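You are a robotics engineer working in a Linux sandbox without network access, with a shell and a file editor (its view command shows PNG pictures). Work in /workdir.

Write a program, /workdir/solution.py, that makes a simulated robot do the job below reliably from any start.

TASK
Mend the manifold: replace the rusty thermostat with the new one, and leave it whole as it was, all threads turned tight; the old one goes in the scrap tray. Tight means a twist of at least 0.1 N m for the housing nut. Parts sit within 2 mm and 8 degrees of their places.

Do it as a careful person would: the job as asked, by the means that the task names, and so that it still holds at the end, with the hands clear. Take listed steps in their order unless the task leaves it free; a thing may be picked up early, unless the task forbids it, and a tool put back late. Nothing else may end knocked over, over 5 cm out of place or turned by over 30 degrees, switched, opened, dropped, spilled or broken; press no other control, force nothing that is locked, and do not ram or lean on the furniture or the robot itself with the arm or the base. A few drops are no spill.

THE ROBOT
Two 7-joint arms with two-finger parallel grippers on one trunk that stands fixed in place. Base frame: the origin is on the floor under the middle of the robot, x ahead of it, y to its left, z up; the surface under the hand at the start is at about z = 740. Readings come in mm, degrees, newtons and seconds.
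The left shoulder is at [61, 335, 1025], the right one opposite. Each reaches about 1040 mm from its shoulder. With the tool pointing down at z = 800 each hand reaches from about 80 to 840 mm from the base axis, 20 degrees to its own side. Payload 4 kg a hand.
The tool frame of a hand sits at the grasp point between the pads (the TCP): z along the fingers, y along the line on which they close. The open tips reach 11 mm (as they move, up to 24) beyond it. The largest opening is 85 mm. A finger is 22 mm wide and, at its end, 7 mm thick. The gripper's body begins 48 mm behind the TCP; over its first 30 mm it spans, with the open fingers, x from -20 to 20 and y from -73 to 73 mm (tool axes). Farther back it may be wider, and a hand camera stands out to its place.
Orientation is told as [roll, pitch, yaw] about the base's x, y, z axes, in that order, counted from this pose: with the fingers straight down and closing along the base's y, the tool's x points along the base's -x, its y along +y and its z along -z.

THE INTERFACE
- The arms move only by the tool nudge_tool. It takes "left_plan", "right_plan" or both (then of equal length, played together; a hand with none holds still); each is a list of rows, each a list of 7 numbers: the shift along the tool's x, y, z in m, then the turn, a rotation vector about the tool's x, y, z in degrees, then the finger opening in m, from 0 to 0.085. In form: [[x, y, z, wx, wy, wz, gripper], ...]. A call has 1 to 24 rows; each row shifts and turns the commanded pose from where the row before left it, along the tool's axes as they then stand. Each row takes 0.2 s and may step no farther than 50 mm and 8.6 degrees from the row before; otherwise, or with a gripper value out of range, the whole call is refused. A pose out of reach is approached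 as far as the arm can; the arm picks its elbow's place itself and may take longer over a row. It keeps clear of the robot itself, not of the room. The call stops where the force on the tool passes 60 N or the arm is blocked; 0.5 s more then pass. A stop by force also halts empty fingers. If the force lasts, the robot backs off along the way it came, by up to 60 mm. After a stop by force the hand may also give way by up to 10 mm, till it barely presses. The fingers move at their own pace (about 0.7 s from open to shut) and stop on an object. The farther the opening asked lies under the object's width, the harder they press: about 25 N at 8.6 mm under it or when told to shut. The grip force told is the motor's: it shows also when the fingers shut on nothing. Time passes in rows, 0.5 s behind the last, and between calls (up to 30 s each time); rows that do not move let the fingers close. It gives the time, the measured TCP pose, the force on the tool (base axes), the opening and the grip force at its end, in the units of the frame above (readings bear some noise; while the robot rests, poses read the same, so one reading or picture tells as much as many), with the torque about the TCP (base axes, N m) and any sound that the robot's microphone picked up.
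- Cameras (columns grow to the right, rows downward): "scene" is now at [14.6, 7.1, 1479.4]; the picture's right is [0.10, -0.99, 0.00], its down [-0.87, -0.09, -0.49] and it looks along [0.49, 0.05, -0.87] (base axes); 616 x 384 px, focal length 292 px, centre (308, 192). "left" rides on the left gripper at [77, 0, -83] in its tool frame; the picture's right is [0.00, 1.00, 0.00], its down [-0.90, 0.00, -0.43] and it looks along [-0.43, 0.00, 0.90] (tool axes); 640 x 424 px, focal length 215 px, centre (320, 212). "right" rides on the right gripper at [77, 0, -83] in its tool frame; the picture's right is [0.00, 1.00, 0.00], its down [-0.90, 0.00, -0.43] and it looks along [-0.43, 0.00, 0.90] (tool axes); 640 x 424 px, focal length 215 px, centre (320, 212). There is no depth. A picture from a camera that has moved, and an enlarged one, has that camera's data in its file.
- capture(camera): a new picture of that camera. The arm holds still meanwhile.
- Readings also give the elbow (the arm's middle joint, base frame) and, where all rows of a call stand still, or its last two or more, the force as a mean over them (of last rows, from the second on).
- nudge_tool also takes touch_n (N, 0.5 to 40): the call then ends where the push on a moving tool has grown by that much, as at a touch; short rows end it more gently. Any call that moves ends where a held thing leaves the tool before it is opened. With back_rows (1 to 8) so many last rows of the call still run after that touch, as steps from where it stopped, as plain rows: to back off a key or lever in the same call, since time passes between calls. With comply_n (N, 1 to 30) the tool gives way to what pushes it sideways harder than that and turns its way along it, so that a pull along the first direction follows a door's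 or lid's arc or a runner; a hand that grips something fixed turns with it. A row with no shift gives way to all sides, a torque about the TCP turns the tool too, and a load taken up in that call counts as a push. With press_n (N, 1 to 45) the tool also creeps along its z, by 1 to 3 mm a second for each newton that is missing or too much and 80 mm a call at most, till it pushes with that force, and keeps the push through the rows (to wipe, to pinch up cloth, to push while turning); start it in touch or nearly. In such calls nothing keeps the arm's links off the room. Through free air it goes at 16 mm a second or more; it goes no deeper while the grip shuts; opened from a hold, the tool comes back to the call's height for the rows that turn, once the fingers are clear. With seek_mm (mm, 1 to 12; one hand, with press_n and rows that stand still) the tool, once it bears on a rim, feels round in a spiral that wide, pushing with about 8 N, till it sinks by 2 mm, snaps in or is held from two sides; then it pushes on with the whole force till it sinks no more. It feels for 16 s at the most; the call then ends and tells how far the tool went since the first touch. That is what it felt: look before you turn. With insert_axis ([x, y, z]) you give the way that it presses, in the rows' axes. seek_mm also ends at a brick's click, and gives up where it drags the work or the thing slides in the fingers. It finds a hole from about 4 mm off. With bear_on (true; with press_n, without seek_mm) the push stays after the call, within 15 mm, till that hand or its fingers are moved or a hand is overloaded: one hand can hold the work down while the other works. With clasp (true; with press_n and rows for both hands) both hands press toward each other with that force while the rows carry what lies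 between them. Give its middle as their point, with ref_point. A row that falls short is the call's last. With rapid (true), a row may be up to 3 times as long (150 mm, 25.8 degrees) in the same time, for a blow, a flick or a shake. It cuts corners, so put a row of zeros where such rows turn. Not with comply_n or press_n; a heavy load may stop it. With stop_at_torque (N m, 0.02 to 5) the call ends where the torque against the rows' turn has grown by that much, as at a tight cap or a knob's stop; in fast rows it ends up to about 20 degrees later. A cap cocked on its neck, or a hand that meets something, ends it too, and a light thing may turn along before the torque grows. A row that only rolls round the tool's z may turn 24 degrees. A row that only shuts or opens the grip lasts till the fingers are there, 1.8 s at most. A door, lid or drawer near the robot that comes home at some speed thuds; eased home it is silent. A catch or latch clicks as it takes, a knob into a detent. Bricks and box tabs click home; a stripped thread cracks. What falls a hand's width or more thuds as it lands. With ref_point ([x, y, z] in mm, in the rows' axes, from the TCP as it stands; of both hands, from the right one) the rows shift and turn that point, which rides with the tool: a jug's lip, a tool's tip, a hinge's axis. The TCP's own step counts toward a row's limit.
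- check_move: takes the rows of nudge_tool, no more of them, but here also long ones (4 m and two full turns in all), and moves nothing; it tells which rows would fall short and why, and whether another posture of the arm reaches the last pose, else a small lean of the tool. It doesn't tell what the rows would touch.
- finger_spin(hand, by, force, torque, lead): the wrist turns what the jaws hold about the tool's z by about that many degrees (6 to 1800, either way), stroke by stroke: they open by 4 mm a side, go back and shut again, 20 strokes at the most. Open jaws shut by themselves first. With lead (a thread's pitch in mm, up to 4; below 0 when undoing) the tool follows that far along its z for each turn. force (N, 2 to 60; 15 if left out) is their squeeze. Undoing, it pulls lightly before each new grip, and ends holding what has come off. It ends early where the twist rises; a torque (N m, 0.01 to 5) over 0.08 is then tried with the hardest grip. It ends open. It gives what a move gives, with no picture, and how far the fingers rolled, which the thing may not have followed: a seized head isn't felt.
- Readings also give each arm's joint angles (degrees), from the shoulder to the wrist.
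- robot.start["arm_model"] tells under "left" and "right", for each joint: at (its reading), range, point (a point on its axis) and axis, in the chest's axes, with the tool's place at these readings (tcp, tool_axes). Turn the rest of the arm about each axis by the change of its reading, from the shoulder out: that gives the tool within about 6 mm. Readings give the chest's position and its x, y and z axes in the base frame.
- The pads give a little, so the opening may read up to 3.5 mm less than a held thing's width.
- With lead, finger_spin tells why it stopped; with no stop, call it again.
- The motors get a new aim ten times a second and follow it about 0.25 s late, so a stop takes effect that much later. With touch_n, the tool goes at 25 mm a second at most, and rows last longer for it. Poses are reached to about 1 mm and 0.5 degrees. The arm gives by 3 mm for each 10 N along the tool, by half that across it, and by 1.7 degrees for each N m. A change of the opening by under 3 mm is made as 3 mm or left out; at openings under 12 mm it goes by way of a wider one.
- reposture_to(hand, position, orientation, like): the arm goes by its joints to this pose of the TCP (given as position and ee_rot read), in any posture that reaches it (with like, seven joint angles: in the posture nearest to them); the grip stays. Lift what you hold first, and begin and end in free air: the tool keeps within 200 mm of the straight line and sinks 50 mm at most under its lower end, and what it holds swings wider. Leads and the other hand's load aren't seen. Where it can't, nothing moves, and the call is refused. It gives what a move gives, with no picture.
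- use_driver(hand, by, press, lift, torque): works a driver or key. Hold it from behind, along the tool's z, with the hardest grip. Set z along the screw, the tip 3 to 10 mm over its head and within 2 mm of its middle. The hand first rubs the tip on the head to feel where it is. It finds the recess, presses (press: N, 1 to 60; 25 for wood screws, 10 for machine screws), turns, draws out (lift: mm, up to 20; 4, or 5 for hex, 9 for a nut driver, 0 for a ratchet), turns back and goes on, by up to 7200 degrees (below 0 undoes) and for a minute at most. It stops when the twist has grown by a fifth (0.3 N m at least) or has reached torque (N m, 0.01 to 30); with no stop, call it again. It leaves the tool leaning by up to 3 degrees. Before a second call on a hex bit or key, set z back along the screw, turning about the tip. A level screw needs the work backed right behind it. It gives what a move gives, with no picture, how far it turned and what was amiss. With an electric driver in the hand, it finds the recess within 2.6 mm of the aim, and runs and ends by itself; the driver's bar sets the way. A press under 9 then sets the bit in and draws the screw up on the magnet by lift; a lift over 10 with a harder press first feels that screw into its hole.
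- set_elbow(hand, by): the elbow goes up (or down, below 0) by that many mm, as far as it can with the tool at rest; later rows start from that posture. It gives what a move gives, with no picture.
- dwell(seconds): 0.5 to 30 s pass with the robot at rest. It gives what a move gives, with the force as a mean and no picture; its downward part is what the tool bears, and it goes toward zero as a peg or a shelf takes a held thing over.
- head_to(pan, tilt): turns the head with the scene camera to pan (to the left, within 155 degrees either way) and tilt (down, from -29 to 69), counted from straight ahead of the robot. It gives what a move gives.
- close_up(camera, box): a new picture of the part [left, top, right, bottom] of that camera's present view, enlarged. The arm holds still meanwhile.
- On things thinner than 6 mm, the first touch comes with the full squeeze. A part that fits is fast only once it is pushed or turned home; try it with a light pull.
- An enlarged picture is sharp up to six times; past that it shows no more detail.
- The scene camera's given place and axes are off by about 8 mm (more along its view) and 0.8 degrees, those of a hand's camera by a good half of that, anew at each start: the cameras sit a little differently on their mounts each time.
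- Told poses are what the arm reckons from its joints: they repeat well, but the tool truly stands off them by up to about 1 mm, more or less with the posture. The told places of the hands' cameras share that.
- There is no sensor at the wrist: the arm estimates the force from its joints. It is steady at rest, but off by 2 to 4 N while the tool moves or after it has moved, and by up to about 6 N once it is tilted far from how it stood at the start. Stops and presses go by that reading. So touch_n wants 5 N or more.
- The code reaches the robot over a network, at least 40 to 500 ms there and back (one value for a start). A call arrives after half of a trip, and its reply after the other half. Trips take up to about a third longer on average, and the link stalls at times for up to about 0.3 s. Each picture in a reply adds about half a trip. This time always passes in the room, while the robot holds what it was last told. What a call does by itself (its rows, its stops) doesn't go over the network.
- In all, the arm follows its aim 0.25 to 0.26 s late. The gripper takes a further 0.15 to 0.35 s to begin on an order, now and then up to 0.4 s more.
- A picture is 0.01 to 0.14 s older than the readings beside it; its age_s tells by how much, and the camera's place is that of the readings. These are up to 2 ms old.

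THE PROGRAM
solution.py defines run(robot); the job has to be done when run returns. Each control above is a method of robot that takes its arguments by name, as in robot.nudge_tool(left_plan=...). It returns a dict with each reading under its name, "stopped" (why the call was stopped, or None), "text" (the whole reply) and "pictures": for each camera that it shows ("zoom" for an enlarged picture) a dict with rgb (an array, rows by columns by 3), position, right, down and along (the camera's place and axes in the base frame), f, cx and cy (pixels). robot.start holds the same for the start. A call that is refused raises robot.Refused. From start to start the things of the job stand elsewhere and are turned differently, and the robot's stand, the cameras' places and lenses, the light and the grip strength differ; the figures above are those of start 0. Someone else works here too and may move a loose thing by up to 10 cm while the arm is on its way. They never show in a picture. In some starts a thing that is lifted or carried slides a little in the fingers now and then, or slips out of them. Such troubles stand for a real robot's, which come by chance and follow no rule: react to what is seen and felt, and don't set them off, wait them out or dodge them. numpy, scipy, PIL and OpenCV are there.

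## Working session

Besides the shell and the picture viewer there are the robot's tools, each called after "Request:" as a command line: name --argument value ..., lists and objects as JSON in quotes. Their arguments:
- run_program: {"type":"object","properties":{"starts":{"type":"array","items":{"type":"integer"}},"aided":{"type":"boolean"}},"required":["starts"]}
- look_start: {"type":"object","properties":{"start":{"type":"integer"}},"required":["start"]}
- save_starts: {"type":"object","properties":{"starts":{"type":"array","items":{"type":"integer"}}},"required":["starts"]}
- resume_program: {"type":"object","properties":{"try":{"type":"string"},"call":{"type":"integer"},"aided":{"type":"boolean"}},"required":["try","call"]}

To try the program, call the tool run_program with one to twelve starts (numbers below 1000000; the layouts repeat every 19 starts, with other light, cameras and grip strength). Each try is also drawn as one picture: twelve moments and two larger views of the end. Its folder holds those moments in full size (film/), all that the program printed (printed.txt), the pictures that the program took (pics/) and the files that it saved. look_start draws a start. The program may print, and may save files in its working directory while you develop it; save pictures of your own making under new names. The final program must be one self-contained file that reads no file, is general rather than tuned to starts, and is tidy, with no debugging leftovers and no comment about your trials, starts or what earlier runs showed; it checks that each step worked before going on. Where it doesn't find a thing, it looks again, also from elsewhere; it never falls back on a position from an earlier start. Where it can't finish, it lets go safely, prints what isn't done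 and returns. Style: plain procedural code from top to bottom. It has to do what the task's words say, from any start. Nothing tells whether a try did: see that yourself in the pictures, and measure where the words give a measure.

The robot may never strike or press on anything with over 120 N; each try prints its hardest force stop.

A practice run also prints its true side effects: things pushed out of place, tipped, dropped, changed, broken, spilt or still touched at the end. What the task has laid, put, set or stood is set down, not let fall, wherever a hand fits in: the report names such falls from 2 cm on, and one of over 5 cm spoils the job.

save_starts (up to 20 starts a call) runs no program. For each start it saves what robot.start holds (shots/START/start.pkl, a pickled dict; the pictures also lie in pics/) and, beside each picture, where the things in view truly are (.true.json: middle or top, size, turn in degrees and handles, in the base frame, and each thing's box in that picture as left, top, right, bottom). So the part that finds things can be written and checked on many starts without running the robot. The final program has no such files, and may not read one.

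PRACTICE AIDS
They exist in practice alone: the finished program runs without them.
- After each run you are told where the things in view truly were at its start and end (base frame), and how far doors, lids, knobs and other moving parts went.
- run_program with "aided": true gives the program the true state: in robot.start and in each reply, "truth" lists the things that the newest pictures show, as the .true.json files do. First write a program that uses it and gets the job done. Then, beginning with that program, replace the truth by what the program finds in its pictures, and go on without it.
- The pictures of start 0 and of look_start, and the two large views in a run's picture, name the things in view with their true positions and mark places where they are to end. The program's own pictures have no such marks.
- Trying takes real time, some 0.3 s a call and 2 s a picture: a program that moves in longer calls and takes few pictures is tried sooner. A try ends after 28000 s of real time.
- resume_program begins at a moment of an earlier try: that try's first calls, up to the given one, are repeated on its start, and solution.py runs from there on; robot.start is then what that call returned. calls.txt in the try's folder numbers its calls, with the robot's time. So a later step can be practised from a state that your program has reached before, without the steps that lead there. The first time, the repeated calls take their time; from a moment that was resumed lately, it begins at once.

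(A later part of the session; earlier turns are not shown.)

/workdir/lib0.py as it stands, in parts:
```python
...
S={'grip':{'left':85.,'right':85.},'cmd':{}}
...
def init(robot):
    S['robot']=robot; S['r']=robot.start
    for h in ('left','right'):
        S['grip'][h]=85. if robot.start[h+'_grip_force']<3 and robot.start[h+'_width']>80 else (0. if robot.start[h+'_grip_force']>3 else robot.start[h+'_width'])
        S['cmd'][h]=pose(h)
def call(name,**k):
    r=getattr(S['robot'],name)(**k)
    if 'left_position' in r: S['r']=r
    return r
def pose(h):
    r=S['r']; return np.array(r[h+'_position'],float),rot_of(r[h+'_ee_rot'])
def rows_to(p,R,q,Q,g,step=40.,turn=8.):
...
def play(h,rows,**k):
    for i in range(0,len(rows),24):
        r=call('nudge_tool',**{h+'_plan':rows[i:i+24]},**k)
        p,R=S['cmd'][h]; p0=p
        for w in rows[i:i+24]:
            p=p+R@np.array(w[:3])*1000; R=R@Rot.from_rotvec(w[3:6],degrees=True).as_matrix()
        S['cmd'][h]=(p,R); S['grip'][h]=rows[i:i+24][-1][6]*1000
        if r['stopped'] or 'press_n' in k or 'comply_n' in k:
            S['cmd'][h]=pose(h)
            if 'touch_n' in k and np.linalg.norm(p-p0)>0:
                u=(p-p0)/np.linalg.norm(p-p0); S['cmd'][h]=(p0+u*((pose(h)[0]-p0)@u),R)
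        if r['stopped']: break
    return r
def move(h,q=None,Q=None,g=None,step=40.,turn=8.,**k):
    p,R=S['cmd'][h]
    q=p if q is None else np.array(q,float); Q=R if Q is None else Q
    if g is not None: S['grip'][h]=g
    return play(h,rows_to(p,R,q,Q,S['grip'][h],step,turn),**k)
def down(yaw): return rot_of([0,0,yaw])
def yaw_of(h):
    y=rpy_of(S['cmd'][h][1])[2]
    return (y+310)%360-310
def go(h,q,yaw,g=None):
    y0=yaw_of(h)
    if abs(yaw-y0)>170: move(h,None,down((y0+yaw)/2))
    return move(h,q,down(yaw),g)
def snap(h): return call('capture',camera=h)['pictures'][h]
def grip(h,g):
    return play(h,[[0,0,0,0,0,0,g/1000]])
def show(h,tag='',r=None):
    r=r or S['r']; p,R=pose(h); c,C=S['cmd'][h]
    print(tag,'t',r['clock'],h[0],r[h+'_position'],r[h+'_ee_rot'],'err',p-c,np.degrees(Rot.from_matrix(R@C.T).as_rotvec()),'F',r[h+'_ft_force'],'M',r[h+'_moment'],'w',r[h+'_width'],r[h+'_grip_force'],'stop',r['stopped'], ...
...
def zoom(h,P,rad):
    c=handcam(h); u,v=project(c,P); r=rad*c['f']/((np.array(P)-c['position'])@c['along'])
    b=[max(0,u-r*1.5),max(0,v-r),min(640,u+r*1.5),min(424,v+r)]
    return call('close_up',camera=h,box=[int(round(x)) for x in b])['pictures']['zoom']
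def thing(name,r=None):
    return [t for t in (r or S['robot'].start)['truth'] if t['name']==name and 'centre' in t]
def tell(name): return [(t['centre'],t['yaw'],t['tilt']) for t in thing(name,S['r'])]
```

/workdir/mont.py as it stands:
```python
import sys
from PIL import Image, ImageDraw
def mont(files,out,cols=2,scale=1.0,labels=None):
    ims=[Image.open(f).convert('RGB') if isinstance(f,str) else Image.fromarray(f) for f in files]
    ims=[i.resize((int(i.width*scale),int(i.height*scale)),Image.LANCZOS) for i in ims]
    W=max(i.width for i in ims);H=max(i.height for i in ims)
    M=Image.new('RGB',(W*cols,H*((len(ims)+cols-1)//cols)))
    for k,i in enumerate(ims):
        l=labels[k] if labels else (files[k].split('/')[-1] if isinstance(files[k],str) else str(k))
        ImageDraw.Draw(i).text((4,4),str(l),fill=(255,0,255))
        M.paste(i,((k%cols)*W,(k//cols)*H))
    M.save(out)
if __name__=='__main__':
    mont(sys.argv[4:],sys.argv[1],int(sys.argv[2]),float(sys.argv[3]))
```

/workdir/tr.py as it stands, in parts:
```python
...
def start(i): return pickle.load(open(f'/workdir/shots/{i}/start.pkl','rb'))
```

```bash
cd /workdir; d=$(ls -d runs/*_start0 | tail -1); cat $d/printed.txt | cut -c1-700 | head -7
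```

```text
[[0.010199999999999999, 0.030699999999999998, 0.0171, -0.0, -0.0, 0.0, 0.085], [0.0103, 0.030600000000000002, 0.0171, -0.0, -0.0, 0.0, 0.085], [0.010199999999999999, 0.030699999999999998, 0.0171, -0.0, -0.0, 0.0, 0.085], [0.010199999999999999, 0.030600000000000002, 0.0171, -0.0, -0.1, 0.1, 0.085], [0.0104, 0.030600000000000002, 0.0171, -0.0, 0.0, -0.0, 0.085], [0.0103, 0.030699999999999998, 0.0171, -0.0, 0.0, 0.0, 0.085]]
    {'stopped': None, 'clock': 2.0, 'left_position': [384.0, 293.9, 999.7], 'left_ee_rot': [-0.2, 0.0, 0.2], 'left_ft_force': [0.9, -0.3, -0.9], 'left_moment': [-0.09, -0.05, -0.02], 'left_width': 85.0, 'left_grip_force': 0.1, 'left_joint angles': [-12.2, 6.6, -20.2, 109.1, 2.3, 64.7, 170.9], 'left_elbow': [104.0, 345.0, 1443.0], "left joints allow a turn about the tool's z of": [0.0, -350.0]}
[[-0.0, -0.0, 0.0058, -0.0, 0.0, 7.5, 0.085], [-0.0, -0.0, 0.005900000000000001, -0.0, 0.0, 7.5, 0.085], [-0.0, -0.0, 0.0058, -0.0, 0.0, 7.5, 0.085], [-0.0, -0.0, 0.0058, -0.0, 0.0, 7.5, 0.085], [-0.0, -0.0, 0.005900000000000001, -0.0, 0.0, 7.5, 0.085], [-0.0, -0.0, 0.0058, -0.0, 0.0, 7.5, 0.085], [-0.0, 0.0, 0.0058, -0.0, 0.0, 7.5, 0.085], [-0.0, 0.0, 0.0058, -0.0, 0.0, 7.5, 0.085], [-0.0, 0.0, 0.005900000000000001, -0.0, 0.0, 7.5, 0.085], [-0.0, 0.0, 0.0058, -0.0, 0.0, 7.5, 0.085], [-0.0, 0.0, 0.0058, -0.0, 0.0, 7.5, 0.085], [-0.0, 0.0, 0.005900000000000001, -0.0, 0.0, 7.5, 0.085]]
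    {'stopped': None, 'clock': 5.7, 'left_position': [383.6, 293.0, 930.5], 'left_ee_rot': [0.1, -0.2, -88.5], 'left_ft_force': [0.7, -0.7, -0.5], 'left_moment': [0.01, 0.08, 0.26], 'left_width': 85.0, 'left_grip_force': 0.1, 'left_joint angles': [-33.0, 81.9, -126.6, 116.8, 64.0, 117.4, 175.6], 'left_elbow': [399.9, 569.1, 1089.0], "left joints allow a turn about the tool's z of": [0.0, -360.0]}
[[-0.0, 0.0, -0.0, 0.0, 0.0, 7.5, 0.085], [-0.0, 0.0, -0.0, 0.0, 0.0, 7.5, 0.085], [-0.0, 0.0, -0.0, 0.0, 0.0, 7.5, 0.085], [-0.0, 0.0, -0.0, 0.0, 0.0, 7.5, 0.085], [-0.0, 0.0, -0.0, 0.0, 0.0, 7.5, 0.085], [-0.0, 0.0, -0.0, 0.0, 0.0, 7.5, 0.085], [0.0, 0.0, -0.0, 0.0, 0.0, 7.5, 0.085], [0.0, 0.0, -0.0, 0.0, 0.0, 7.5, 0.085], [0.0, 0.0, -0.0, 0.0, 0.0, 7.5, 0.085], [0.0, 0.0, -0.0, 0.0, 0.0, 7.5, 0.085], [0.0, 0.0, -0.0, 0.0, 0.0, 7.5, 0.085], [0.0, 0.0, -0.0, 0.0, 0.0, 7.5, 0.085]]
    {'stopped': None, 'clock': 6.7, 'left_position': [382.3, 292.8, 930.5], 'left_ee_rot': [0.1, 0.2, -88.5], 'left_ft_force': [1.2, -0.7, -0.5], 'left_moment': [0.07, 0.22, 0.13], 'left_width': 85.0, 'left_grip_force': 0.0, 'left_joint angles': [-32.8, 81.6, -126.3, 116.9, 63.7, 117.3, 175.3], 'left_elbow': [401.1, 568.0, 1091.0], 'left hand out of reach, approached as far as the arm can': 'row 1 (row 1: joint 6, 7 at its end (1 is at the shoulder); short by 1.0 mm and 7.0 degrees)', "left joints allow a turn about the tool's z of": [0.0, -360.0]}
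clock: 6.7
```

```bash
cd /workdir; python3 - <<'E'
s=open('lib0.py').read()
s=s.replace("""        if r['stopped']: break
    return r""","""        if any('out of reach' in q for q in r):
            print('SHORT',[v for q,v in r.items() if 'out of reach' in q]); S['cmd'][h]=pose(h); break
        if r['stopped']: break
    return r""")
s=s.replace("return (y+310)%360-310","return (y+320)%360-320 if h=='right' else (y+40)%360-40")
s=s.replace("""    if 'left_position' in r: S['r']=r
""","""    if 'left_position' in r: S['r']=r
    x={q:v for q,v in r.items() if not q.startswith(('left_','right_','chest','head','text','truth','pictures','clock','stopped')) and 'allow a turn' not in q}
    if x and name!='close_up': print('   NOTE',name,x)
""")
open('lib0.py','w').write(s)
E
cat > exp.py <<'E'
def unscrew(h,n,yaw):
    go(h,n+[0,0,100],yaw-30,g=22); move(h,n+[0,0,45]); move(h,n+[0,0,23.2],step=6); show(h,'at nut')
    grip(h,0); show(h,'shut')
    play(h,[[0,0,0,0,0,-20,0]]*3)
    z0=n[2]+23.2
    for k in range(1,45):
        dz=round((z0+k*1.25/6-S['cmd'][h][0][2])/3,1)
        play(h,[[0,0,0,0,0,0,.021]]+[[0,0,-dz/1000,0,0,20,.021]]*3+[[0,0,0,0,0,0,0]]+([[0,0,0,0,0,-20,0]]*3 if k<29 else []))
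        if k>=29:
            za=pose(h)[0][2]
            play(h,[[0,0,-0.001,0,0,-20,0]]*3)
            rise=pose(h)[0][2]-za
            show(h,'k%d rise %.1f'%(k,rise)); print(tell('housing nut'))
            if rise>2: break
    move(h,S['cmd'][h][0]+[0,0,15],step=5); show(h,'off'); print(tell('housing nut'))
    zoom(h,pose(h)[0]-[0,0,22],20)
def park(h,xy,ztcp,yaw,zc=925):
    p=S['cmd'][h][0]
    move(h,[p[0],p[1],zc]); go(h,[*xy,zc],yaw); move(h,[*xy,ztcp+12])
    move(h,[*xy,ztcp-8],step=2,touch_n=5); show(h,'touch')
def rectd(P,t):
    a=np.radians(t['yaw']); d=P-np.array(t['centre'][:2])
    u=np.abs(d@[np.cos(a),np.sin(a)])-t['size'][0]/2; v=np.abs(d@[-np.sin(a),np.cos(a)])-t['size'][1]/2
    return np.hypot(np.maximum(u,0),np.maximum(v,0))
def run(robot):
    init(robot)
    H=thing('thermostat housing')[0]; yaw=H['yaw']; H=np.array(H['centre'])
    T=np.array(thing('thermostat')[0]['centre'])
    N=[np.array(t['centre']) for t in thing('housing nut')]
    N.sort(key=lambda n:(n-H)[:2]@[np.cos(np.radians(yaw)),np.sin(np.radians(yaw))])
    G=np.stack(np.meshgrid(np.arange(max(330,H[0]-120),H[0]+130,10),np.arange(-480,60,10)),-1).reshape(-1,2)
    D=np.min([rectd(G,t) for t in robot.start['truth'] if 'centre' in t],0)
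    spots=[]
    for need in (70,40,40):
        i=np.argmin(np.linalg.norm(G-H[:2],axis=1)+1e3*np.maximum(need-D,0)); spots.append(G[i]); D=np.minimum(D,np.linalg.norm(G-G[i],axis=1)-(60 if need>50 else 10))
    print(spots)
    tray=thing('scrap tray')[0]
    h='left'
    for y,z in ((20,1000),(110,930),(200,930),(200,850),(110,850),(20,850)):
        go(h,[T[0],T[1],z],y); snap(h); show(h)
        if z<900: zoom(h,T,45)
    go(h,[400,400,1050],20)
    h='right'
    for y,z in ((0,1020),(-90,1020),(-180,1020),(-180,930),(-90,930),(0,930)):
        go(h,[H[0],H[1],z],y); snap(h); show(h)
        if z<1000: zoom(h,H,65)
    for i,n in enumerate(N):
        unscrew(h,n,yaw-180*i)
        park(h,spots[i+1],740+27.7,-30)
        grip(h,25); move(h,S['cmd'][h][0]+[0,0,40]); zoom(h,S['cmd'][h][0]-[0,0,60],25); print(tell('housing nut'))
        move(h,S['cmd'][h][0]+[0,0,130])
    move(h,None,down(-150))
    go(h,H+[0,0,100],yaw+90 if yaw<-75 else yaw-90,g=55); zoom(h,H,65)
    move(h,[H[0],H[1],879],step=10); show(h); grip(h,0); show(h,'housing')
    zoom(h,H-[0,0,15],60)
    move(h,[H[0],H[1],920],step=4); show(h); print(tell('thermostat housing'))
    zoom(h,H+[0,0,25],60)
    snap(h)
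    park(h,spots[0],740+67,yaw_of(h),935)
    grip(h,55); move(h,S['cmd'][h][0]+[0,0,50]); zoom(h,S['cmd'][h][0]-[0,0,90],65); print(tell('thermostat housing'))
    move(h,S['cmd'][h][0]+[0,0,80])
    for y in (yaw-90,yaw):
        go(h,[H[0],H[1],900],y,g=20); zoom(h,[H[0],H[1],815],60); snap(h)
    move(h,[H[0],H[1],847.7],step=10); grip(h,0); show(h,'bridge'); zoom(h,[H[0],H[1],815],35)
    move(h,[H[0],H[1],900],step=5); show(h); print(tell('rusty thermostat')); zoom(h,[H[0],H[1],867],35)
    park(h,tray['centre'][:2],744+66.7,yaw,900)
    grip(h,20); move(h,S['cmd'][h][0]+[0,0,100]); print(tell('rusty thermostat')); snap(h)
    go(h,[H[0],H[1],900],yaw-90); zoom(h,[H[0],H[1],815],60)
    go(h,[400,-330,1000],-30)
E
cat lib0.py exp.py > solution.py
```

```text
(no output)
```

Request:
run_program --starts '[0,9,3,5]' --aided true

```text
start 0: the program ran to its end; ended at 422 s after 189 calls; force stops 0; side effects: none; picture: runs/011_start0/film.png
truly, at the start (base frame, mm): water manifold middle [436.0, -94.0, 785.0], turned -57.0 degrees; thermostat middle [384.0, 294.0, 762.0], turned -149.0 degrees; thermostat housing middle [442.0, -90.0, 845.0], turned -57.0 degrees; housing nut middle [416.0, -51.0, 827.0], turned -57.0 degrees; housing nut middle [468.0, -129.0, 827.0], turned -57.0 degrees; scrap tray top [461.0, -308.0, 744.0], turned -92.0 degrees; spare part board middle [462.0, 241.0, 760.0], turned -56.0 degrees; thermostat leaflet middle [699.0, -4.0, 873.0], turned -80.0 degrees; scrap tray middle [461.0, -308.0, 754.0], turned -92.0 degrees
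truly, at the end (base frame, mm): water manifold middle [436.0, -94.0, 785.0], turned -56.0 degrees; thermostat middle [384.0, 294.0, 762.0], turned -149.0 degrees; thermostat housing middle [521.0, 20.0, 773.0], turned -56.0 degrees; housing nut middle [550.0, -80.0, 745.0], turned 0.0 degrees; housing nut middle [350.0, -149.0, 745.0], turned 180.0 degrees; rusty thermostat middle [461.0, -308.0, 768.0], turned -57.0 degrees; scrap tray top [461.0, -308.0, 744.0], turned -92.0 degrees; scrap tray middle [461.0, -308.0, 754.0], turned -92.0 degrees; spare part board middle [462.0, 241.0, 760.0], turned -56.0 degrees; red plug middle [487.0, 567.0, 748.0], turned 0.0 degrees; red plug middle [557.0, 572.0, 748.0], turned 0.0 degrees; red plug middle [522.0, 602.0, 748.0], turned 0.0 degrees; red plug middle [592.0, 607.0, 748.0], turned 0.0 degrees; black plug middle [627.0, 617.0, 748.0], turned 0.0 degrees
F [-0.5, -0.4, -0.1] M [-0.01, -0.05, -0.02] w 12.9 24.9 stop None []
[([550.0, -80.0, 745.0], 0.0, 0), ([469.0, -130.0, 838.0], 3.0, 0)]
off t 356.0 r [468.5, -129.3, 875.0] [0.2, 0.0, 152.7] err [ 0.53 -0.33 -0.7 ] [-0.18  0.09 -0.3 ] F [-0.1, -0.6, -1.7] M [0.1, 0.04, -0.12] w 12.9 24.5 stop None []
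[([550.0, -80.0, 745.0], 0.0, 0), ([469.0, -129.0, 854.0], 3.0, 0)]
touch t 367.2 r [350.2, -149.4, 767.1] [0.1, 0.0, -30.0] err [0.23 0.59 0.  ] [ 0.09 -0.05 -0.  ] F [-0.3, 1.4, 0.4] M [-0.24, 0.11, -0.1] w 12.9 24.6 stop stopped in row 9 (right hand): the force on the tool changed by as much as was asked; the commanded pose now lies on the row's line, as far along as the tool got []
[([550.0, -80.0, 745.0], 0.0, 0), ([350.0, -149.0, 745.0], 180.0, 0)]
 t 377.2 r [442.0, -89.9, 879.0] [0.0, 0.1, -146.9] err [-0.04  0.1   0.  ] [ 0.05 -0.08  0.1 ] F [0.0, -0.2, 0.4] M [-0.09, -0.03, 0.0] w 55.3 0.0 stop None []
housing t 379.2 r [442.1, -90.3, 878.8] [0.0, 0.1, -146.9] err [ 0.06 -0.3  -0.2 ] [ 0.05 -0.08  0.1 ] F [0.2, -0.1, 1.0] M [-0.13, -0.07, 0.02] w 32.9 24.3 stop None []
 t 382.5 r [442.2, -90.5, 919.6] [0.0, 0.1, -146.9] err [ 0.16 -0.5  -0.4 ] [ 0.05 -0.08  0.1 ] F [-0.3, -0.8, -3.4] M [0.0, 0.13, -0.06] w 32.9 24.8 stop None []
[([442.0, -90.0, 886.0], -56.0, 0)]
   NOTE capture {'taken': ''}
touch t 389.9 r [520.9, 20.2, 806.8] [0.0, 0.1, -146.9] err [0.9  0.19 0.  ] [ 0.05 -0.08  0.1 ] F [-0.4, -1.2, -0.5] M [0.09, 0.08, 0.05] w 32.9 24.9 stop stopped in row 11 (right hand): the force on the tool changed by as much as was asked; the commanded pose now lies on the row's line, as far along as the tool got []
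[([521.0, 20.0, 773.0], -56.0, 0)]
   NOTE capture {'taken': ''}
   NOTE capture {'taken': ''}
bridge t 401.8 r [442.0, -90.1, 847.5] [0.0, 0.1, -57.1] err [-0.04 -0.1  -0.2 ] [ 0.08  0.05 -0.1 ] F [-0.5, 0.2, 1.1] M [-0.14, -0.08, -0.04] w 11.9 25.0 stop None []
 t 405.0 r [442.3, -90.5, 899.7] [0.0, 0.1, -57.1] err [ 0.26 -0.5  -0.3 ] [ 0.08  0.05 -0.1 ] F [-0.8, -1.3, -3.2] M [0.04, -0.07, -0.17] w 11.9 24.5 stop None []
[([442.0, -90.0, 857.0], -57.0, 0)]
touch t 411.8 r [461.6, -308.3, 810.7] [0.0, 0.1, -57.1] err [ 0.55 -0.28  0.  ] [ 0.08  0.05 -0.1 ] F [0.3, -1.1, -0.8] M [0.07, 0.15, 0.04] w 11.9 25.0 stop stopped in row 8 (right hand): the force on the tool changed by as much as was asked; the commanded pose now lies on the row's line, as far along as the tool got []
[([461.0, -308.0, 768.0], -57.0, 0)]
   NOTE capture {'taken': ''}

start 9: the program ran to its end; ended at 483 s after 186 calls; force stops 0; side effects: none; picture: runs/011_start9/film.png
truly, at the start (base frame, mm): water manifold middle [474.0, 12.0, 785.0], turned -86.0 degrees; thermostat middle [491.0, 391.0, 765.0], turned -28.0 degrees; thermostat housing middle [482.0, 13.0, 845.0], turned -86.0 degrees; housing nut middle [479.0, 59.0, 827.0], turned -86.0 degrees; housing nut middle [484.0, -34.0, 827.0], turned -86.0 degrees; scrap tray top [487.0, -195.0, 744.0], turned -76.0 degrees; spare part board middle [467.0, 330.0, 760.0], turned -125.0 degrees; scrap tray middle [487.0, -195.0, 754.0], turned -76.0 degrees; thermostat leaflet middle [727.0, 57.0, 873.0], turned -100.0 degrees
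truly, at the end (base frame, mm): water manifold middle [474.0, 12.0, 785.0], turned -86.0 degrees; thermostat middle [491.0, 391.0, 765.0], turned -28.0 degrees; thermostat housing middle [362.0, -241.0, 773.0], turned -86.0 degrees; housing nut middle [582.0, 30.0, 745.0], turned -60.0 degrees; housing nut middle [374.0, -1.0, 745.0], turned 120.0 degrees; rusty thermostat middle [488.0, -196.0, 768.0], turned -86.0 degrees; scrap tray top [487.0, -195.0, 744.0], turned -76.0 degrees; scrap tray middle [487.0, -195.0, 754.0], turned -76.0 degrees; spare part board middle [467.0, 330.0, 760.0], turned -125.0 degrees; orange t-shirt middle [438.0, -620.0, 751.0], its own corners (two of the hem, then the upper outer ends) [[596.0, -574.0, 748.0], [596.0, -666.0, 750.0], [493.0, -720.0, 750.0], [493.0, -519.0, 750.0]], the middle of its top edge [621.0, -619.0, 742.0], 29% lying open; red plug middle [487.0, 667.0, 748.0], turned 0.0 degrees; red plug middle [557.0, 672.0, 748.0], turned 0.0 degrees; red plug middle [522.0, 702.0, 748.0], turned 0.0 degrees
.3, -2.7] M [-0.13, -0.03, 0.02] w 12.7 44.8 stop None []
[([582.0, 30.0, 745.0], -60.0, 0), ([485.0, -35.0, 838.0], -86.0, 0)]
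off t 392.1 r [484.1, -34.2, 875.7] [-0.2, 0.3, 123.9] err [ 0.06 -0.21  0.3 ] [-0.14 -0.33 -0.1 ] F [-0.6, 1.2, -3.3] M [-0.15, -0.21, 0.04] w 12.7 44.7 stop None []
[([582.0, 30.0, 745.0], -60.0, 0), ([485.0, -35.0, 853.0], -86.0, 0)]
touch t 405.4 r [372.4, -0.3, 768.4] [0.0, -0.1, -30.2] err [ 0.39 -0.24 -0.  ] [-0.05 -0.09 -0.2 ] F [-0.2, 2.1, -0.8] M [-0.34, -0.08, 0.15] w 12.7 44.6 stop stopped in row 10 (right hand): the force on the tool changed by as much as was asked; the commanded pose now lies on the row's line, as far along as the tool got []
[([582.0, 30.0, 745.0], -60.0, 0), ([374.0, -1.0, 745.0], 120.0, 0)]
 t 421.7 r [481.6, 12.2, 877.4] [-0.1, 0.0, 3.9] err [-0.37 -0.84 -1.6 ] [-0.1  -0.01 -0.1 ] F [-0.9, 1.2, -1.0] M [-0.12, -0.21, -0.06] w 55.3 0.0 stop None []
housing t 423.9 r [481.9, 12.5, 878.3] [0.0, -0.1, 3.9] err [-0.07 -0.54 -0.7 ] [ 0.01 -0.1  -0.1 ] F [-0.5, 1.6, -0.8] M [-0.09, -0.19, -0.02] w 32.9 44.7 stop None []
 t 427.7 r [482.6, 12.4, 919.2] [-0.1, -0.1, 3.9] err [ 0.63 -0.64 -0.8 ] [-0.09 -0.11 -0.1 ] F [-1.4, 1.7, -5.4] M [-0.19, -0.3, 0.07] w 32.9 44.9 stop None []
[([482.0, 12.0, 886.0], -86.0, 0)]
   NOTE capture {'taken': ''}
touch t 437.1 r [362.4, -240.3, 806.4] [0.0, -0.1, 3.9] err [ 0.37 -0.26 -0.  ] [ 0.01 -0.1  -0.1 ] F [0.3, 1.6, -2.9] M [-0.34, -0.05, 0.15] w 32.9 45.0 stop stopped in row 9 (right hand): the force on the tool changed by as much as was asked; the commanded pose now lies on the row's line, as far along as the tool got []
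[([362.0, -241.0, 773.0], -86.0, 0)]
   NOTE capture {'taken': ''}
   NOTE capture {'taken': ''}
bridge t 456.4 r [481.7, 12.8, 847.6] [-0.2, -0.2, -86.0] err [-0.3  -0.23 -0.1 ] [-0.21  0.19 -0.  ] F [-3.4, 1.1, -1.1] M [-0.09, -0.16, 0.01] w 12.0 44.5 stop None []
 t 460.1 r [482.6, 12.5, 900.4] [-0.1, -0.2, -86.0] err [ 0.6  -0.53  0.4 ] [-0.21  0.09  0.  ] F [-0.4, 0.9, -4.3] M [-0.15, -0.08, -0.11] w 12.0 44.5 stop None []
[([483.0, 12.0, 858.0], -86.0, 0)]
touch t 469.6 r [487.6, -195.9, 810.5] [0.0, -0.1, -86.0] err [ 0.58 -0.87 -0.  ] [-0.1  -0.01  0.  ] F [0.2, 0.8, -0.8] M [-0.18, -0.01, 0.05] w 12.0 44.6 stop stopped in row 8 (right hand): the force on the tool changed by as much as was asked; the commanded pose now lies on the row's line, as far along as the tool got []
[([488.0, -196.0, 768.0], -86.0, 0)]
   NOTE capture {'taken': ''}

start 3: the program ran to its end; ended at 407 s after 191 calls; force stops 0; side effects: thermostat worn was dropped, not set down; picture: runs/011_start3/film.png
truly, at the start (base frame, mm): water manifold middle [368.0, -96.0, 785.0], turned -92.0 degrees; thermostat middle [391.0, 247.0, 774.0], turned -122.0 degrees; thermostat housing middle [375.0, -96.0, 845.0], turned -92.0 degrees; housing nut middle [377.0, -49.0, 827.0], turned -92.0 degrees; housing nut middle [374.0, -143.0, 827.0], turned -92.0 degrees; scrap tray top [410.0, -349.0, 744.0], turned -99.0 degrees; thermostat leaflet middle [631.0, -64.0, 873.0], turned -80.0 degrees; scrap tray middle [410.0, -349.0, 754.0], turned -99.0 degrees; spare part board middle [365.0, 280.0, 760.0], turned -84.0 degrees
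truly, at the end (base frame, mm): water manifold middle [368.0, -96.0, 785.0], turned -92.0 degrees; thermostat middle [391.0, 247.0, 774.0], turned -122.0 degrees; thermostat housing middle [330.0, -481.0, 773.0], turned -89.0 degrees; housing nut middle [470.0, -120.0, 745.0], turned -1.0 degrees; housing nut middle [481.0, -71.0, 745.0], turned 180.0 degrees; rusty thermostat middle [378.0, -351.0, 765.0], turned -96.0 degrees; scrap tray top [410.0, -349.0, 744.0], turned -99.0 degrees; scrap tray middle [410.0, -349.0, 754.0], turned -99.0 degrees; spare part board middle [365.0, 280.0, 760.0], turned -84.0 degrees; red plug middle [437.0, 567.0, 748.0], turned 0.0 degrees; red plug middle [507.0, 572.0, 748.0], turned 0.0 degrees; red plug middle [472.0, 602.0, 748.0], turned 0.0 degrees; thermostat leaflet middle [631.0, -64.0, 873.0], turned -80.0 degrees; red plug middle [542.0, 607.0, 748.0], turned 0.0 degrees; black plug middle [577.0, 617.0, 748.0], turned 0.0 degrees
.09, -0.05, -0.1] w 12.8 27.7 stop None []
[([470.0, -120.0, 745.0], -1.0, 0), ([375.0, -143.0, 838.0], -32.0, 0)]
off t 329.7 r [374.0, -143.7, 876.1] [0.0, 0.0, 118.1] err [-0.04 -0.72  0.4 ] [0.  0.  0.1] F [0.4, 0.5, -0.6] M [-0.11, 0.05, -0.04] w 12.8 27.6 stop None []
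[([470.0, -120.0, 745.0], -1.0, 0), ([374.0, -144.0, 854.0], -32.0, 0)]
touch t 341.6 r [480.6, -70.2, 766.3] [0.1, 0.0, -30.1] err [ 0.6  -0.16  0.  ] [ 0.09 -0.05 -0.1 ] F [-0.3, -0.9, 1.6] M [0.03, 0.09, 0.14] w 12.8 27.2 stop stopped in row 11 (right hand): the force on the tool changed by as much as was asked; the commanded pose now lies on the row's line, as far along as the tool got []
[([470.0, -120.0, 745.0], -1.0, 0), ([481.0, -71.0, 745.0], 180.0, 0)]
 t 354.8 r [375.5, -96.5, 878.9] [-0.1, -0.1, -1.9] err [ 0.53 -0.49 -0.1 ] [-0.1 -0.1  0.1] F [0.8, 0.8, 0.4] M [-0.18, 0.22, -0.01] w 55.1 0.1 stop None []
housing t 356.1 r [375.5, -96.5, 878.9] [-0.1, -0.1, -1.9] err [ 0.53 -0.49 -0.1 ] [-0.1 -0.1  0.1] F [0.8, 0.2, 0.7] M [-0.09, 0.24, 0.01] w 32.8 27.5 stop None []
 t 359.1 r [374.8, -96.3, 920.1] [-0.1, -0.2, -1.9] err [-0.17 -0.29  0.1 ] [-0.11 -0.2   0.1 ] F [-0.8, 0.4, -1.7] M [-0.06, -0.03, -0.11] w 32.8 27.7 stop None []
[([374.0, -96.0, 886.0], -92.0, 0)]
   NOTE capture {'taken': ''}
touch t 367.4 r [330.3, -480.5, 809.9] [0.0, -0.2, -1.9] err [ 0.26 -0.53  0.  ] [-0.01 -0.2   0.1 ] F [-0.7, 0.4, 0.8] M [-0.18, -0.1, 0.07] w 32.8 27.6 stop stopped in row 7 (right hand): the force on the tool changed by as much as was asked; the commanded pose now lies on the row's line, as far along as the tool got []
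[([330.0, -481.0, 773.0], -89.0, 0)]
   NOTE capture {'taken': ''}
   NOTE capture {'taken': ''}
bridge t 380.5 r [375.1, -96.3, 848.1] [0.1, -0.1, -92.2] err [ 0.13 -0.28  0.4 ] [-0.1 -0.1 -0.2] F [0.2, 1.0, 0.6] M [-0.14, 0.05, -0.02] w 11.9 27.7 stop None []
 t 383.4 r [375.6, -96.9, 900.2] [0.1, -0.1, -92.2] err [ 0.63 -0.88  0.2 ] [-0.1 -0.1 -0.2] F [-0.1, 0.5, -0.4] M [-0.1, 0.08, -0.03] w 11.9 27.6 stop None []
[([376.0, -97.0, 857.0], -92.0, 0)]
   NOTE nudge_tool {'heard': 'thud'}
touch t 396.2 r [410.0, -348.8, 807.6] [-0.1, -0.1, -92.2] err [-0.03  0.33  0.01] [0. 0. 0.] F [-0.3, 0.3, 2.1] M [-0.08, 0.03, 0.11] w 0.0 22.6 stop stopped in row 14 (right hand): the force on the tool changed by as much as was asked; the commanded pose now lies on the row's line, as far along as the tool got []
[([378.0, -351.0, 765.0], -96.0, 59)]
   NOTE capture {'taken': ''}

start 5: the program crashed; ended at 260 s after 96 calls; force stops 0; side effects: none; picture: runs/011_start5/film.png
truly, at the start (base frame, mm): water manifold middle [383.0, -84.0, 785.0], turned -159.0 degrees; thermostat middle [415.0, 217.0, 773.0], turned 112.0 degrees; thermostat housing middle [385.0, -91.0, 845.0], turned -159.0 degrees; housing nut middle [429.0, -74.0, 827.0], turned -159.0 degrees; housing nut middle [341.0, -108.0, 827.0], turned -159.0 degrees; rusty thermostat middle [385.0, -91.0, 805.0], turned -159.0 degrees; scrap tray top [366.0, -399.0, 744.0], turned -110.0 degrees; thermostat leaflet middle [643.0, -44.0, 873.0], turned -85.0 degrees; scrap tray middle [366.0, -399.0, 754.0], turned -110.0 degrees; spare part board middle [447.0, 179.0, 760.0], turned -79.0 degrees
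truly, at the end (base frame, mm): water manifold middle [383.0, -84.0, 785.0], turned -159.0 degrees; thermostat middle [415.0, 217.0, 773.0], turned 112.0 degrees; thermostat housing middle [385.0, -91.0, 845.0], turned -159.0 degrees; housing nut middle [341.0, -108.0, 827.0], turned -159.0 degrees; rusty thermostat middle [385.0, -91.0, 805.0], turned -159.0 degrees; scrap tray top [366.0, -399.0, 744.0], turned -110.0 degrees; thermostat leaflet middle [643.0, -44.0, 873.0], turned -85.0 degrees; red plug middle [437.0, 517.0, 748.0], turned 0.0 degrees; spare part board middle [447.0, 179.0, 760.0], turned -79.0 degrees; red plug middle [507.0, 522.0, 748.0], turned 0.0 degrees; red plug middle [472.0, 552.0, 748.0], turned 0.0 degrees; scrap tray middle [366.0, -399.0, 754.0], turned -110.0 degrees; red plug middle [542.0, 557.0, 748.0], turned 0.0 degrees; black plug middle [577.0, 567.0, 748.0], turned 0.0 degrees
; short by 4.0 mm and 0.0 degrees)']
touch t 240.0 r [379.6, -28.5, 890.1] [0.7, 1.6, -80.2] err [0. 0. 0.] [0. 0. 0.] F [0.6, -1.4, 0.5] M [0.39, -0.01, -0.02] w 12.9 44.5 stop None []
   NOTE nudge_tool {'heard': 'thud'}
[([372.0, 17.0, 745.0], -152.0, 0), ([341.0, -108.0, 827.0], -159.0, 0)]
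   NOTE nudge_tool {'right hand out of reach, approached as far as the arm can': 'row 10 (row 10: joint 1, 7 at its end (1 is at the shoulder); short by 4.0 mm and 4.0 degrees)'}
SHORT ['row 10 (row 10: joint 1, 7 at its end (1 is at the shoulder); short by 4.0 mm and 4.0 degrees)']
   NOTE nudge_tool {'right hand out of reach, approached as far as the arm can': 'row 3 (row 3: joint 1, 7 at its end (1 is at the shoulder); short by 33.0 mm and 1.0 degrees)'}
SHORT ['row 3 (row 3: joint 1, 7 at its end (1 is at the shoulder); short by 33.0 mm and 1.0 degrees)']
   NOTE nudge_tool {'right hand out of reach, approached as far as the arm can': 'row 4 (row 4: joint 1, 7 at its end (1 is at the shoulder); short by 7.0 mm and 0.0 degrees)'}
SHORT ['row 4 (row 4: joint 1, 7 at its end (1 is at the shoulder); short by 7.0 mm and 0.0 degrees)']
at nut t 256.3 r [348.9, -96.2, 918.4] [1.2, -1.2, 63.2] err [0. 0. 0.] [0. 0. 0.] F [0.1, -1.0, 0.0] M [0.22, 0.05, 0.11] w 21.8 0.1 stop None []
shut t 257.8 r [349.3, -96.1, 918.3] [1.2, -1.2, 63.6] err [ 0.4  0.1 -0.1] [-0.   0.   0.4] F [0.1, -1.1, 0.1] M [0.22, 0.04, -0.04] w 0.0 34.7 stop None []
Traceback (most recent call last):
  File "solution.py", line 128, in run
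    unscrew(h,n,yaw-180*i)
    ~~~~~~~^^^^^^^^^^^^^^^
  File "solution.py", line 88, in unscrew
    play(h,[[0,0,0,0,0,0,.021]]+[[0,0,-dz/1000,0,0,20,.021]]*3+[[0,0,0,0,0,0,0]]+([[0,0,0,0,0,-20,0]]*3 if k<29 else []))
    ~~~~^^^^^^^^^^^^^^^^^^^^^^^^^^^^^^^^^^^^^^^^^^^^^^^^^^^^^^^^^^^^^^^^^^^^^^^^^^^^^^^^^^^^^^^^^^^^^^^^^^^^^^^^^^^^^^^^^
  File "solution.py", line 36, in play
    r=call('nudge_tool',**{h+'_plan':rows[i:i+24]},**k)
  File "solution.py", line 14, in call
    r=getattr(S['robot'],name)(**k)
Refused: row 2 steps farther than a row can; nothing moved
```

```bash
cd /workdir; d=$(ls -d runs/*_start0 | tail -1); cat $d/printed.txt | cut -c1-190 | tail -n +14; ls $d/pics/*.png | xargs -n1 basename | tr '\n' ' '
```

```text
   NOTE capture {'taken': ''}
 t 21.3 r [442.0, -89.8, 1019.5] [-0.1, 0.0, 0.0] err [-0.   0.2 -0.5] [-0.1  0.   0. ] F [0.0, -0.7, 0.5] M [0.08, 0.09, 0.03] w 85.0 0.0 stop None []
   NOTE capture {'taken': ''}
 t 23.5 r [441.7, -89.9, 1019.9] [-0.2, 0.3, -90.1] err [-0.3  0.1 -0.1] [ 0.3  0.2 -0.1] F [0.8, -0.4, 0.4] M [-0.02, 0.18, -0.02] w 85.0 0.1 stop None []
   NOTE capture {'taken': ''}
 t 25.7 r [442.0, -90.0, 1019.6] [-0.1, 0.3, 179.8] err [-0.  -0.  -0.4] [ 0.1 -0.3 -0.2] F [-1.3, 0.3, -0.7] M [-0.12, -0.12, -0.13] w 85.0 0.1 stop None []
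   NOTE capture {'taken': ''}
 t 27.5 r [442.4, -90.9, 930.1] [0.0, 0.0, -179.9] err [ 0.4 -0.9  0.1] [0.  0.  0.1] F [0.4, 0.5, -0.1] M [-0.1, 0.14, 0.05] w 85.0 0.1 stop None []
   NOTE capture {'taken': ''}
 t 30.1 r [442.9, -89.8, 930.1] [0.2, -0.1, -90.0] err [0.9 0.2 0.1] [-0.1 -0.2  0. ] F [0.7, -0.8, -1.9] M [0.04, 0.19, -0.01] w 85.0 0.0 stop None []
   NOTE capture {'taken': ''}
 t 32.6 r [442.2, -89.9, 929.8] [0.1, -0.3, 0.1] err [ 0.2  0.1 -0.2] [ 0.1 -0.3  0.1] F [1.2, -0.5, -0.7] M [0.03, 0.2, -0.07] w 85.0 0.1 stop None []
at nut t 38.8 r [415.8, -50.7, 850.2] [0.0, -0.1, -87.0] err [-0.24  0.32  0.  ] [-0.1  -0.01 -0.  ] F [0.2, -0.2, 1.8] M [-0.05, 0.02, 0.0] w 22.4 0.2 stop None []
shut t 40.3 r [416.1, -50.7, 850.5] [0.1, -0.1, -87.0] err [0.06 0.32 0.3 ] [-0.09 -0.11  0.  ] F [0.9, 0.1, 1.1] M [-0.09, 0.01, 0.02] w 12.9 24.6 stop None []
k29 rise 0.5 t 150.1 r [416.4, -50.8, 856.5] [0.2, 0.0, -26.9] err [ 0.36  0.22 -2.7 ] [ 0.18 -0.09  0.1 ] F [0.8, 1.7, -8.9] M [-0.02, 0.22, -0.07] w 12.9 24.2 stop None []
[([416.0, -51.0, 834.0], -57.0, 0), ([468.0, -129.0, 827.0], -56.0, 0)]
k30 rise 0.3 t 155.0 r [416.6, -51.0, 857.1] [0.1, 0.1, -27.0] err [ 0.56  0.02 -2.4 ] [ 0.13  0.04 -0.  ] F [-0.6, 0.6, -7.9] M [-0.04, 0.04, 0.02] w 12.9 25.0 stop None []
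[([416.0, -51.0, 834.0], 3.0, 0), ([468.0, -129.0, 827.0], -56.0, 0)]
k31 rise 0.5 t 160.2 r [416.6, -51.0, 857.4] [0.2, 0.1, -27.0] err [ 0.56  0.02 -2.4 ] [ 0.22 -0.   -0.  ] F [0.2, 1.3, -7.4] M [-0.01, 0.09, -0.04] w 12.9 24.5 stop None []
[([416.0, -51.0, 834.0], 63.0, 0), ([468.0, -129.0, 827.0], -56.0, 0)]
k32 rise 0.5 t 165.0 r [416.5, -51.0, 857.3] [0.1, 0.1, -27.0] err [ 0.46  0.02 -2.5 ] [ 0.13  0.04 -0.  ] F [-0.5, 1.5, -6.9] M [-0.03, 0.19, 0.0] w 12.9 25.1 stop None []
[([416.0, -51.0, 834.0], 123.0, 0), ([468.0, -129.0, 827.0], -56.0, 0)]
k33 rise 0.5 t 169.8 r [416.7, -51.1, 857.5] [0.2, 0.0, -27.1] err [ 0.66 -0.08 -2.6 ] [ 0.18 -0.09 -0.1 ] F [-0.6, -0.1, -6.1] M [0.06, 0.06, -0.08] w 12.9 24.9 stop None []
[([416.0, -51.0, 835.0], -177.0, 0), ([468.0, -129.0, 827.0], -56.0, 0)]
k34 rise 0.5 t 174.6 r [416.0, -51.0, 858.3] [0.2, 0.0, -27.0] err [-0.04  0.02 -2.1 ] [ 0.18 -0.09  0.  ] F [1.0, -0.8, -6.7] M [0.26, 0.21, -0.05] w 12.9 25.0 stop None []
[([416.0, -51.0, 835.0], -117.0, 0), ([468.0, -129.0, 827.0], -56.0, 0)]
k35 rise 0.5 t 179.4 r [415.9, -50.8, 857.9] [-0.1, 0.0, -27.1] err [-0.14  0.22 -2.5 ] [-0.09  0.05 -0.1 ] F [-1.3, 0.5, -6.4] M [0.17, -0.04, 0.05] w 12.9 24.7 stop None []
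[([416.0, -51.0, 835.0], -57.0, 0), ([468.0, -129.0, 827.0], -56.0, 0)]
k36 rise 3.2 t 184.2 r [416.7, -50.6, 860.8] [0.1, -0.1, -27.0] err [0.66 0.42 0.1 ] [ 0.04 -0.13  0.  ] F [1.8, -0.3, -1.1] M [-0.03, 0.32, -0.03] w 12.9 24.4 stop None []
[([416.0, -51.0, 838.0], 3.0, 0), ([468.0, -129.0, 827.0], -56.0, 0)]
off t 185.6 r [416.0, -50.9, 875.8] [0.0, -0.1, -27.1] err [-0.04  0.12  0.1 ] [-0.05 -0.09 -0.1 ] F [1.2, -1.9, -1.9] M [0.23, 0.39, -0.09] w 12.9 24.4 stop None []
[([416.0, -51.0, 853.0], 3.0, 0), ([468.0, -129.0, 827.0], -56.0, 0)]
touch t 193.6 r [550.3, -80.4, 768.1] [-0.1, -0.1, -30.0] err [ 0.32 -0.38  0.  ] [-0.14 -0.04 -0.  ] F [0.1, -0.7, -0.5] M [0.04, 0.11, -0.02] w 12.9 24.5 stop stopped in row 10 (right hand
[([550.0, -80.0, 745.0], 0.0, 0), ([468.0, -129.0, 827.0], -56.0, 0)]
at nut t 207.2 r [468.1, -129.2, 848.9] [-0.1, -0.2, 93.1] err [ 0.13 -0.23 -1.3 ] [ 0.21 -0.09  0.1 ] F [-0.1, 0.4, 1.6] M [-0.19, 0.04, 0.12] w 22.4 0.0 stop None []
shut t 208.5 r [467.8, -129.3, 849.2] [-0.1, -0.2, 93.1] err [-0.17 -0.33 -1.  ] [ 0.21 -0.09  0.1 ] F [-1.0, -0.5, 0.9] M [-0.1, 0.15, 0.15] w 12.9 24.8 stop None []
k29 rise 0.2 t 319.4 r [467.8, -129.2, 855.4] [0.0, -0.1, 153.3] err [-0.17 -0.23 -3.8 ] [0.05 0.09 0.3 ] F [-1.6, -1.2, -9.8] M [0.3, 0.09, -0.02] w 12.9 24.7 stop None []
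[([550.0, -80.0, 745.0], 0.0, 0), ([468.0, -129.0, 834.0], -57.0, 0)]
k30 rise 0.2 t 324.7 r [467.8, -129.2, 855.4] [0.0, -0.1, 153.1] err [-0.17 -0.23 -4.1 ] [0.05 0.09 0.1 ] F [-2.0, -0.7, -5.8] M [0.19, -0.04, -0.03] w 12.9 24.6 stop None []
[([550.0, -80.0, 745.0], 0.0, 0), ([468.0, -129.0, 834.0], 3.0, 0)]
k31 rise 0.2 t 330.0 r [467.8, -129.2, 856.5] [0.0, 0.0, 153.2] err [-0.17 -0.23 -3.3 ] [0.  0.  0.2] F [-0.4, -0.8, -5.6] M [0.14, -0.03, -0.03] w 12.9 24.7 stop None []
[([550.0, -80.0, 745.0], 0.0, 0), ([468.0, -129.0, 834.0], 63.0, 0)]
k32 rise 0.1 t 334.9 r [467.6, -129.1, 856.1] [0.1, -0.2, 153.1] err [-0.37 -0.13 -3.7 ] [0.   0.22 0.1 ] F [-0.5, -0.8, -6.7] M [0.07, 0.15, 0.02] w 12.9 24.5 stop None []
[([550.0, -80.0, 745.0], 0.0, 0), ([468.0, -129.0, 834.0], 123.0, 0)]
k33 rise 0.3 t 339.7 r [467.8, -129.2, 856.2] [0.0, 0.0, 153.3] err [-0.17 -0.23 -3.9 ] [0.  0.  0.3] F [-0.2, -0.3, -8.3] M [0.04, -0.03, 0.0] w 12.9 25.1 stop None []
[([550.0, -80.0, 745.0], 0.0, 0), ([468.0, -129.0, 835.0], -177.0, 0)]
k34 rise 0.2 t 344.8 r [468.0, -129.3, 856.5] [-0.1, 0.0, 153.0] err [ 0.03 -0.33 -3.9 ] [ 0.09 -0.05 -0.  ] F [0.1, 0.4, -7.9] M [-0.04, -0.04, -0.1] w 12.9 24.4 stop None []
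[([550.0, -80.0, 745.0], 0.0, 0), ([468.0, -129.0, 835.0], -117.0, 0)]
k35 rise 0.3 t 349.4 r [467.7, -129.1, 856.7] [0.0, -0.2, 153.0] err [-0.27 -0.13 -3.7 ] [ 0.09  0.18 -0.  ] F [-0.4, -1.3, -8.2] M [0.18, 0.14, 0.01] w 12.9 25.0 stop None []
[([550.0, -80.0, 745.0], 0.0, 0), ([468.0, -129.0, 835.0], -57.0, 0)]
k36 rise 3.4 t 354.7 r [468.8, -129.3, 859.9] [0.2, 0.0, 153.0] err [ 0.83 -0.33 -0.8 ] [-0.18  0.09 -0.  ] F [-0.5, -0.4, -0.1] M [-0.01, -0.05, -0.02] w 12.9 24.9 stop None []
[([550.0, -80.0, 745.0], 0.0, 0), ([469.0, -130.0, 838.0], 3.0, 0)]
off t 356.0 r [468.5, -129.3, 875.0] [0.2, 0.0, 152.7] err [ 0.53 -0.33 -0.7 ] [-0.18  0.09 -0.3 ] F [-0.1, -0.6, -1.7] M [0.1, 0.04, -0.12] w 12.9 24.5 stop None []
[([550.0, -80.0, 745.0], 0.0, 0), ([469.0, -129.0, 854.0], 3.0, 0)]
touch t 367.2 r [350.2, -149.4, 767.1] [0.1, 0.0, -30.0] err [0.23 0.59 0.  ] [ 0.09 -0.05 -0.  ] F [-0.3, 1.4, 0.4] M [-0.24, 0.11, -0.1] w 12.9 24.6 stop stopped in row 9 (right hand): the
[([550.0, -80.0, 745.0], 0.0, 0), ([350.0, -149.0, 745.0], 180.0, 0)]
 t 377.2 r [442.0, -89.9, 879.0] [0.0, 0.1, -146.9] err [-0.04  0.1   0.  ] [ 0.05 -0.08  0.1 ] F [0.0, -0.2, 0.4] M [-0.09, -0.03, 0.0] w 55.3 0.0 stop None []
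housing t 379.2 r [442.1, -90.3, 878.8] [0.0, 0.1, -146.9] err [ 0.06 -0.3  -0.2 ] [ 0.05 -0.08  0.1 ] F [0.2, -0.1, 1.0] M [-0.13, -0.07, 0.02] w 32.9 24.3 stop None []
 t 382.5 r [442.2, -90.5, 919.6] [0.0, 0.1, -146.9] err [ 0.16 -0.5  -0.4 ] [ 0.05 -0.08  0.1 ] F [-0.3, -0.8, -3.4] M [0.0, 0.13, -0.06] w 32.9 24.8 stop None []
[([442.0, -90.0, 886.0], -56.0, 0)]
   NOTE capture {'taken': ''}
touch t 389.9 r [520.9, 20.2, 806.8] [0.0, 0.1, -146.9] err [0.9  0.19 0.  ] [ 0.05 -0.08  0.1 ] F [-0.4, -1.2, -0.5] M [0.09, 0.08, 0.05] w 32.9 24.9 stop stopped in row 11 (right hand): th
[([521.0, 20.0, 773.0], -56.0, 0)]
   NOTE capture {'taken': ''}
   NOTE capture {'taken': ''}
bridge t 401.8 r [442.0, -90.1, 847.5] [0.0, 0.1, -57.1] err [-0.04 -0.1  -0.2 ] [ 0.08  0.05 -0.1 ] F [-0.5, 0.2, 1.1] M [-0.14, -0.08, -0.04] w 11.9 25.0 stop None []
 t 405.0 r [442.3, -90.5, 899.7] [0.0, 0.1, -57.1] err [ 0.26 -0.5  -0.3 ] [ 0.08  0.05 -0.1 ] F [-0.8, -1.3, -3.2] M [0.04, -0.07, -0.17] w 11.9 24.5 stop None []
[([442.0, -90.0, 857.0], -57.0, 0)]
touch t 411.8 r [461.6, -308.3, 810.7] [0.0, 0.1, -57.1] err [ 0.55 -0.28  0.  ] [ 0.08  0.05 -0.1 ] F [0.3, -1.1, -0.8] M [0.07, 0.15, 0.04] w 11.9 25.0 stop stopped in row 8 (right hand): 
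[([461.0, -308.0, 768.0], -57.0, 0)]
   NOTE capture {'taken': ''}
000_left.png 000_right.png 000_scene.png 002_left.png 005_left.png 007_left.png 009_left.png 010_zoom.png 013_left.png 014_zoom.png 016_left.png 017_zoom.png 021_right.png 023_right.png 026_right.png 028_right.png 029_zoom.png 031_right.png 032_zoom.png 035_right.png 036_zoom.png 106_zoom.png 114_zoom.png 178_zoom.png 186_zoom.png 191_zoom.png 194_zoom.png 196_zoom.png 197_right.png 204_zoom.png 208_zoom.png 209_right.png 211_zoom.png 212_right.png 215_zoom.png 217_zoom.png 225_right.png 227_zoom.png 
```

```bash
cd /workdir; d=runs/011_start0/pics; python3 mont.py tmp/b.png 3 1 $d/{010,014,106,114,194,196,204,208,215,217,227}_zoom.png $d/225_right.png; grep -n -B3 -A2 thud runs/011_start3/printed.txt | cut -c1-100; tail -14 runs/011_start3/calls.txt
```

```text
79-bridge t 380.5 r [375.1, -96.3, 848.1] [0.1, -0.1, -92.2] err [ 0.13 -0.28  0.4 ] [-0.1 -0.1 -0.2
80- t 383.4 r [375.6, -96.9, 900.2] [0.1, -0.1, -92.2] err [ 0.63 -0.88  0.2 ] [-0.1 -0.1 -0.2] F [-
81-[([376.0, -97.0, 857.0], -92.0, 0)]
82:   NOTE nudge_tool {'heard': 'thud'}
83-touch t 396.2 r [410.0, -348.8, 807.6] [-0.1, -0.1, -92.2] err [-0.03  0.33  0.01] [0. 0. 0.] F [
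84-[([378.0, -351.0, 765.0], -96.0, 59)]
178 380.6 s close_up
179 383.4 s nudge_tool
180 383.5 s close_up
181 384.3 s nudge_tool
182 386.7 s nudge_tool
183 387.6 s nudge_tool
184 393.0 s nudge_tool
185 396.2 s nudge_tool
186 397.4 s nudge_tool
187 398.6 s nudge_tool
188 398.6 s capture
189 401.6 s nudge_tool
190 401.6 s close_up
191 407.0 s nudge_tool
```

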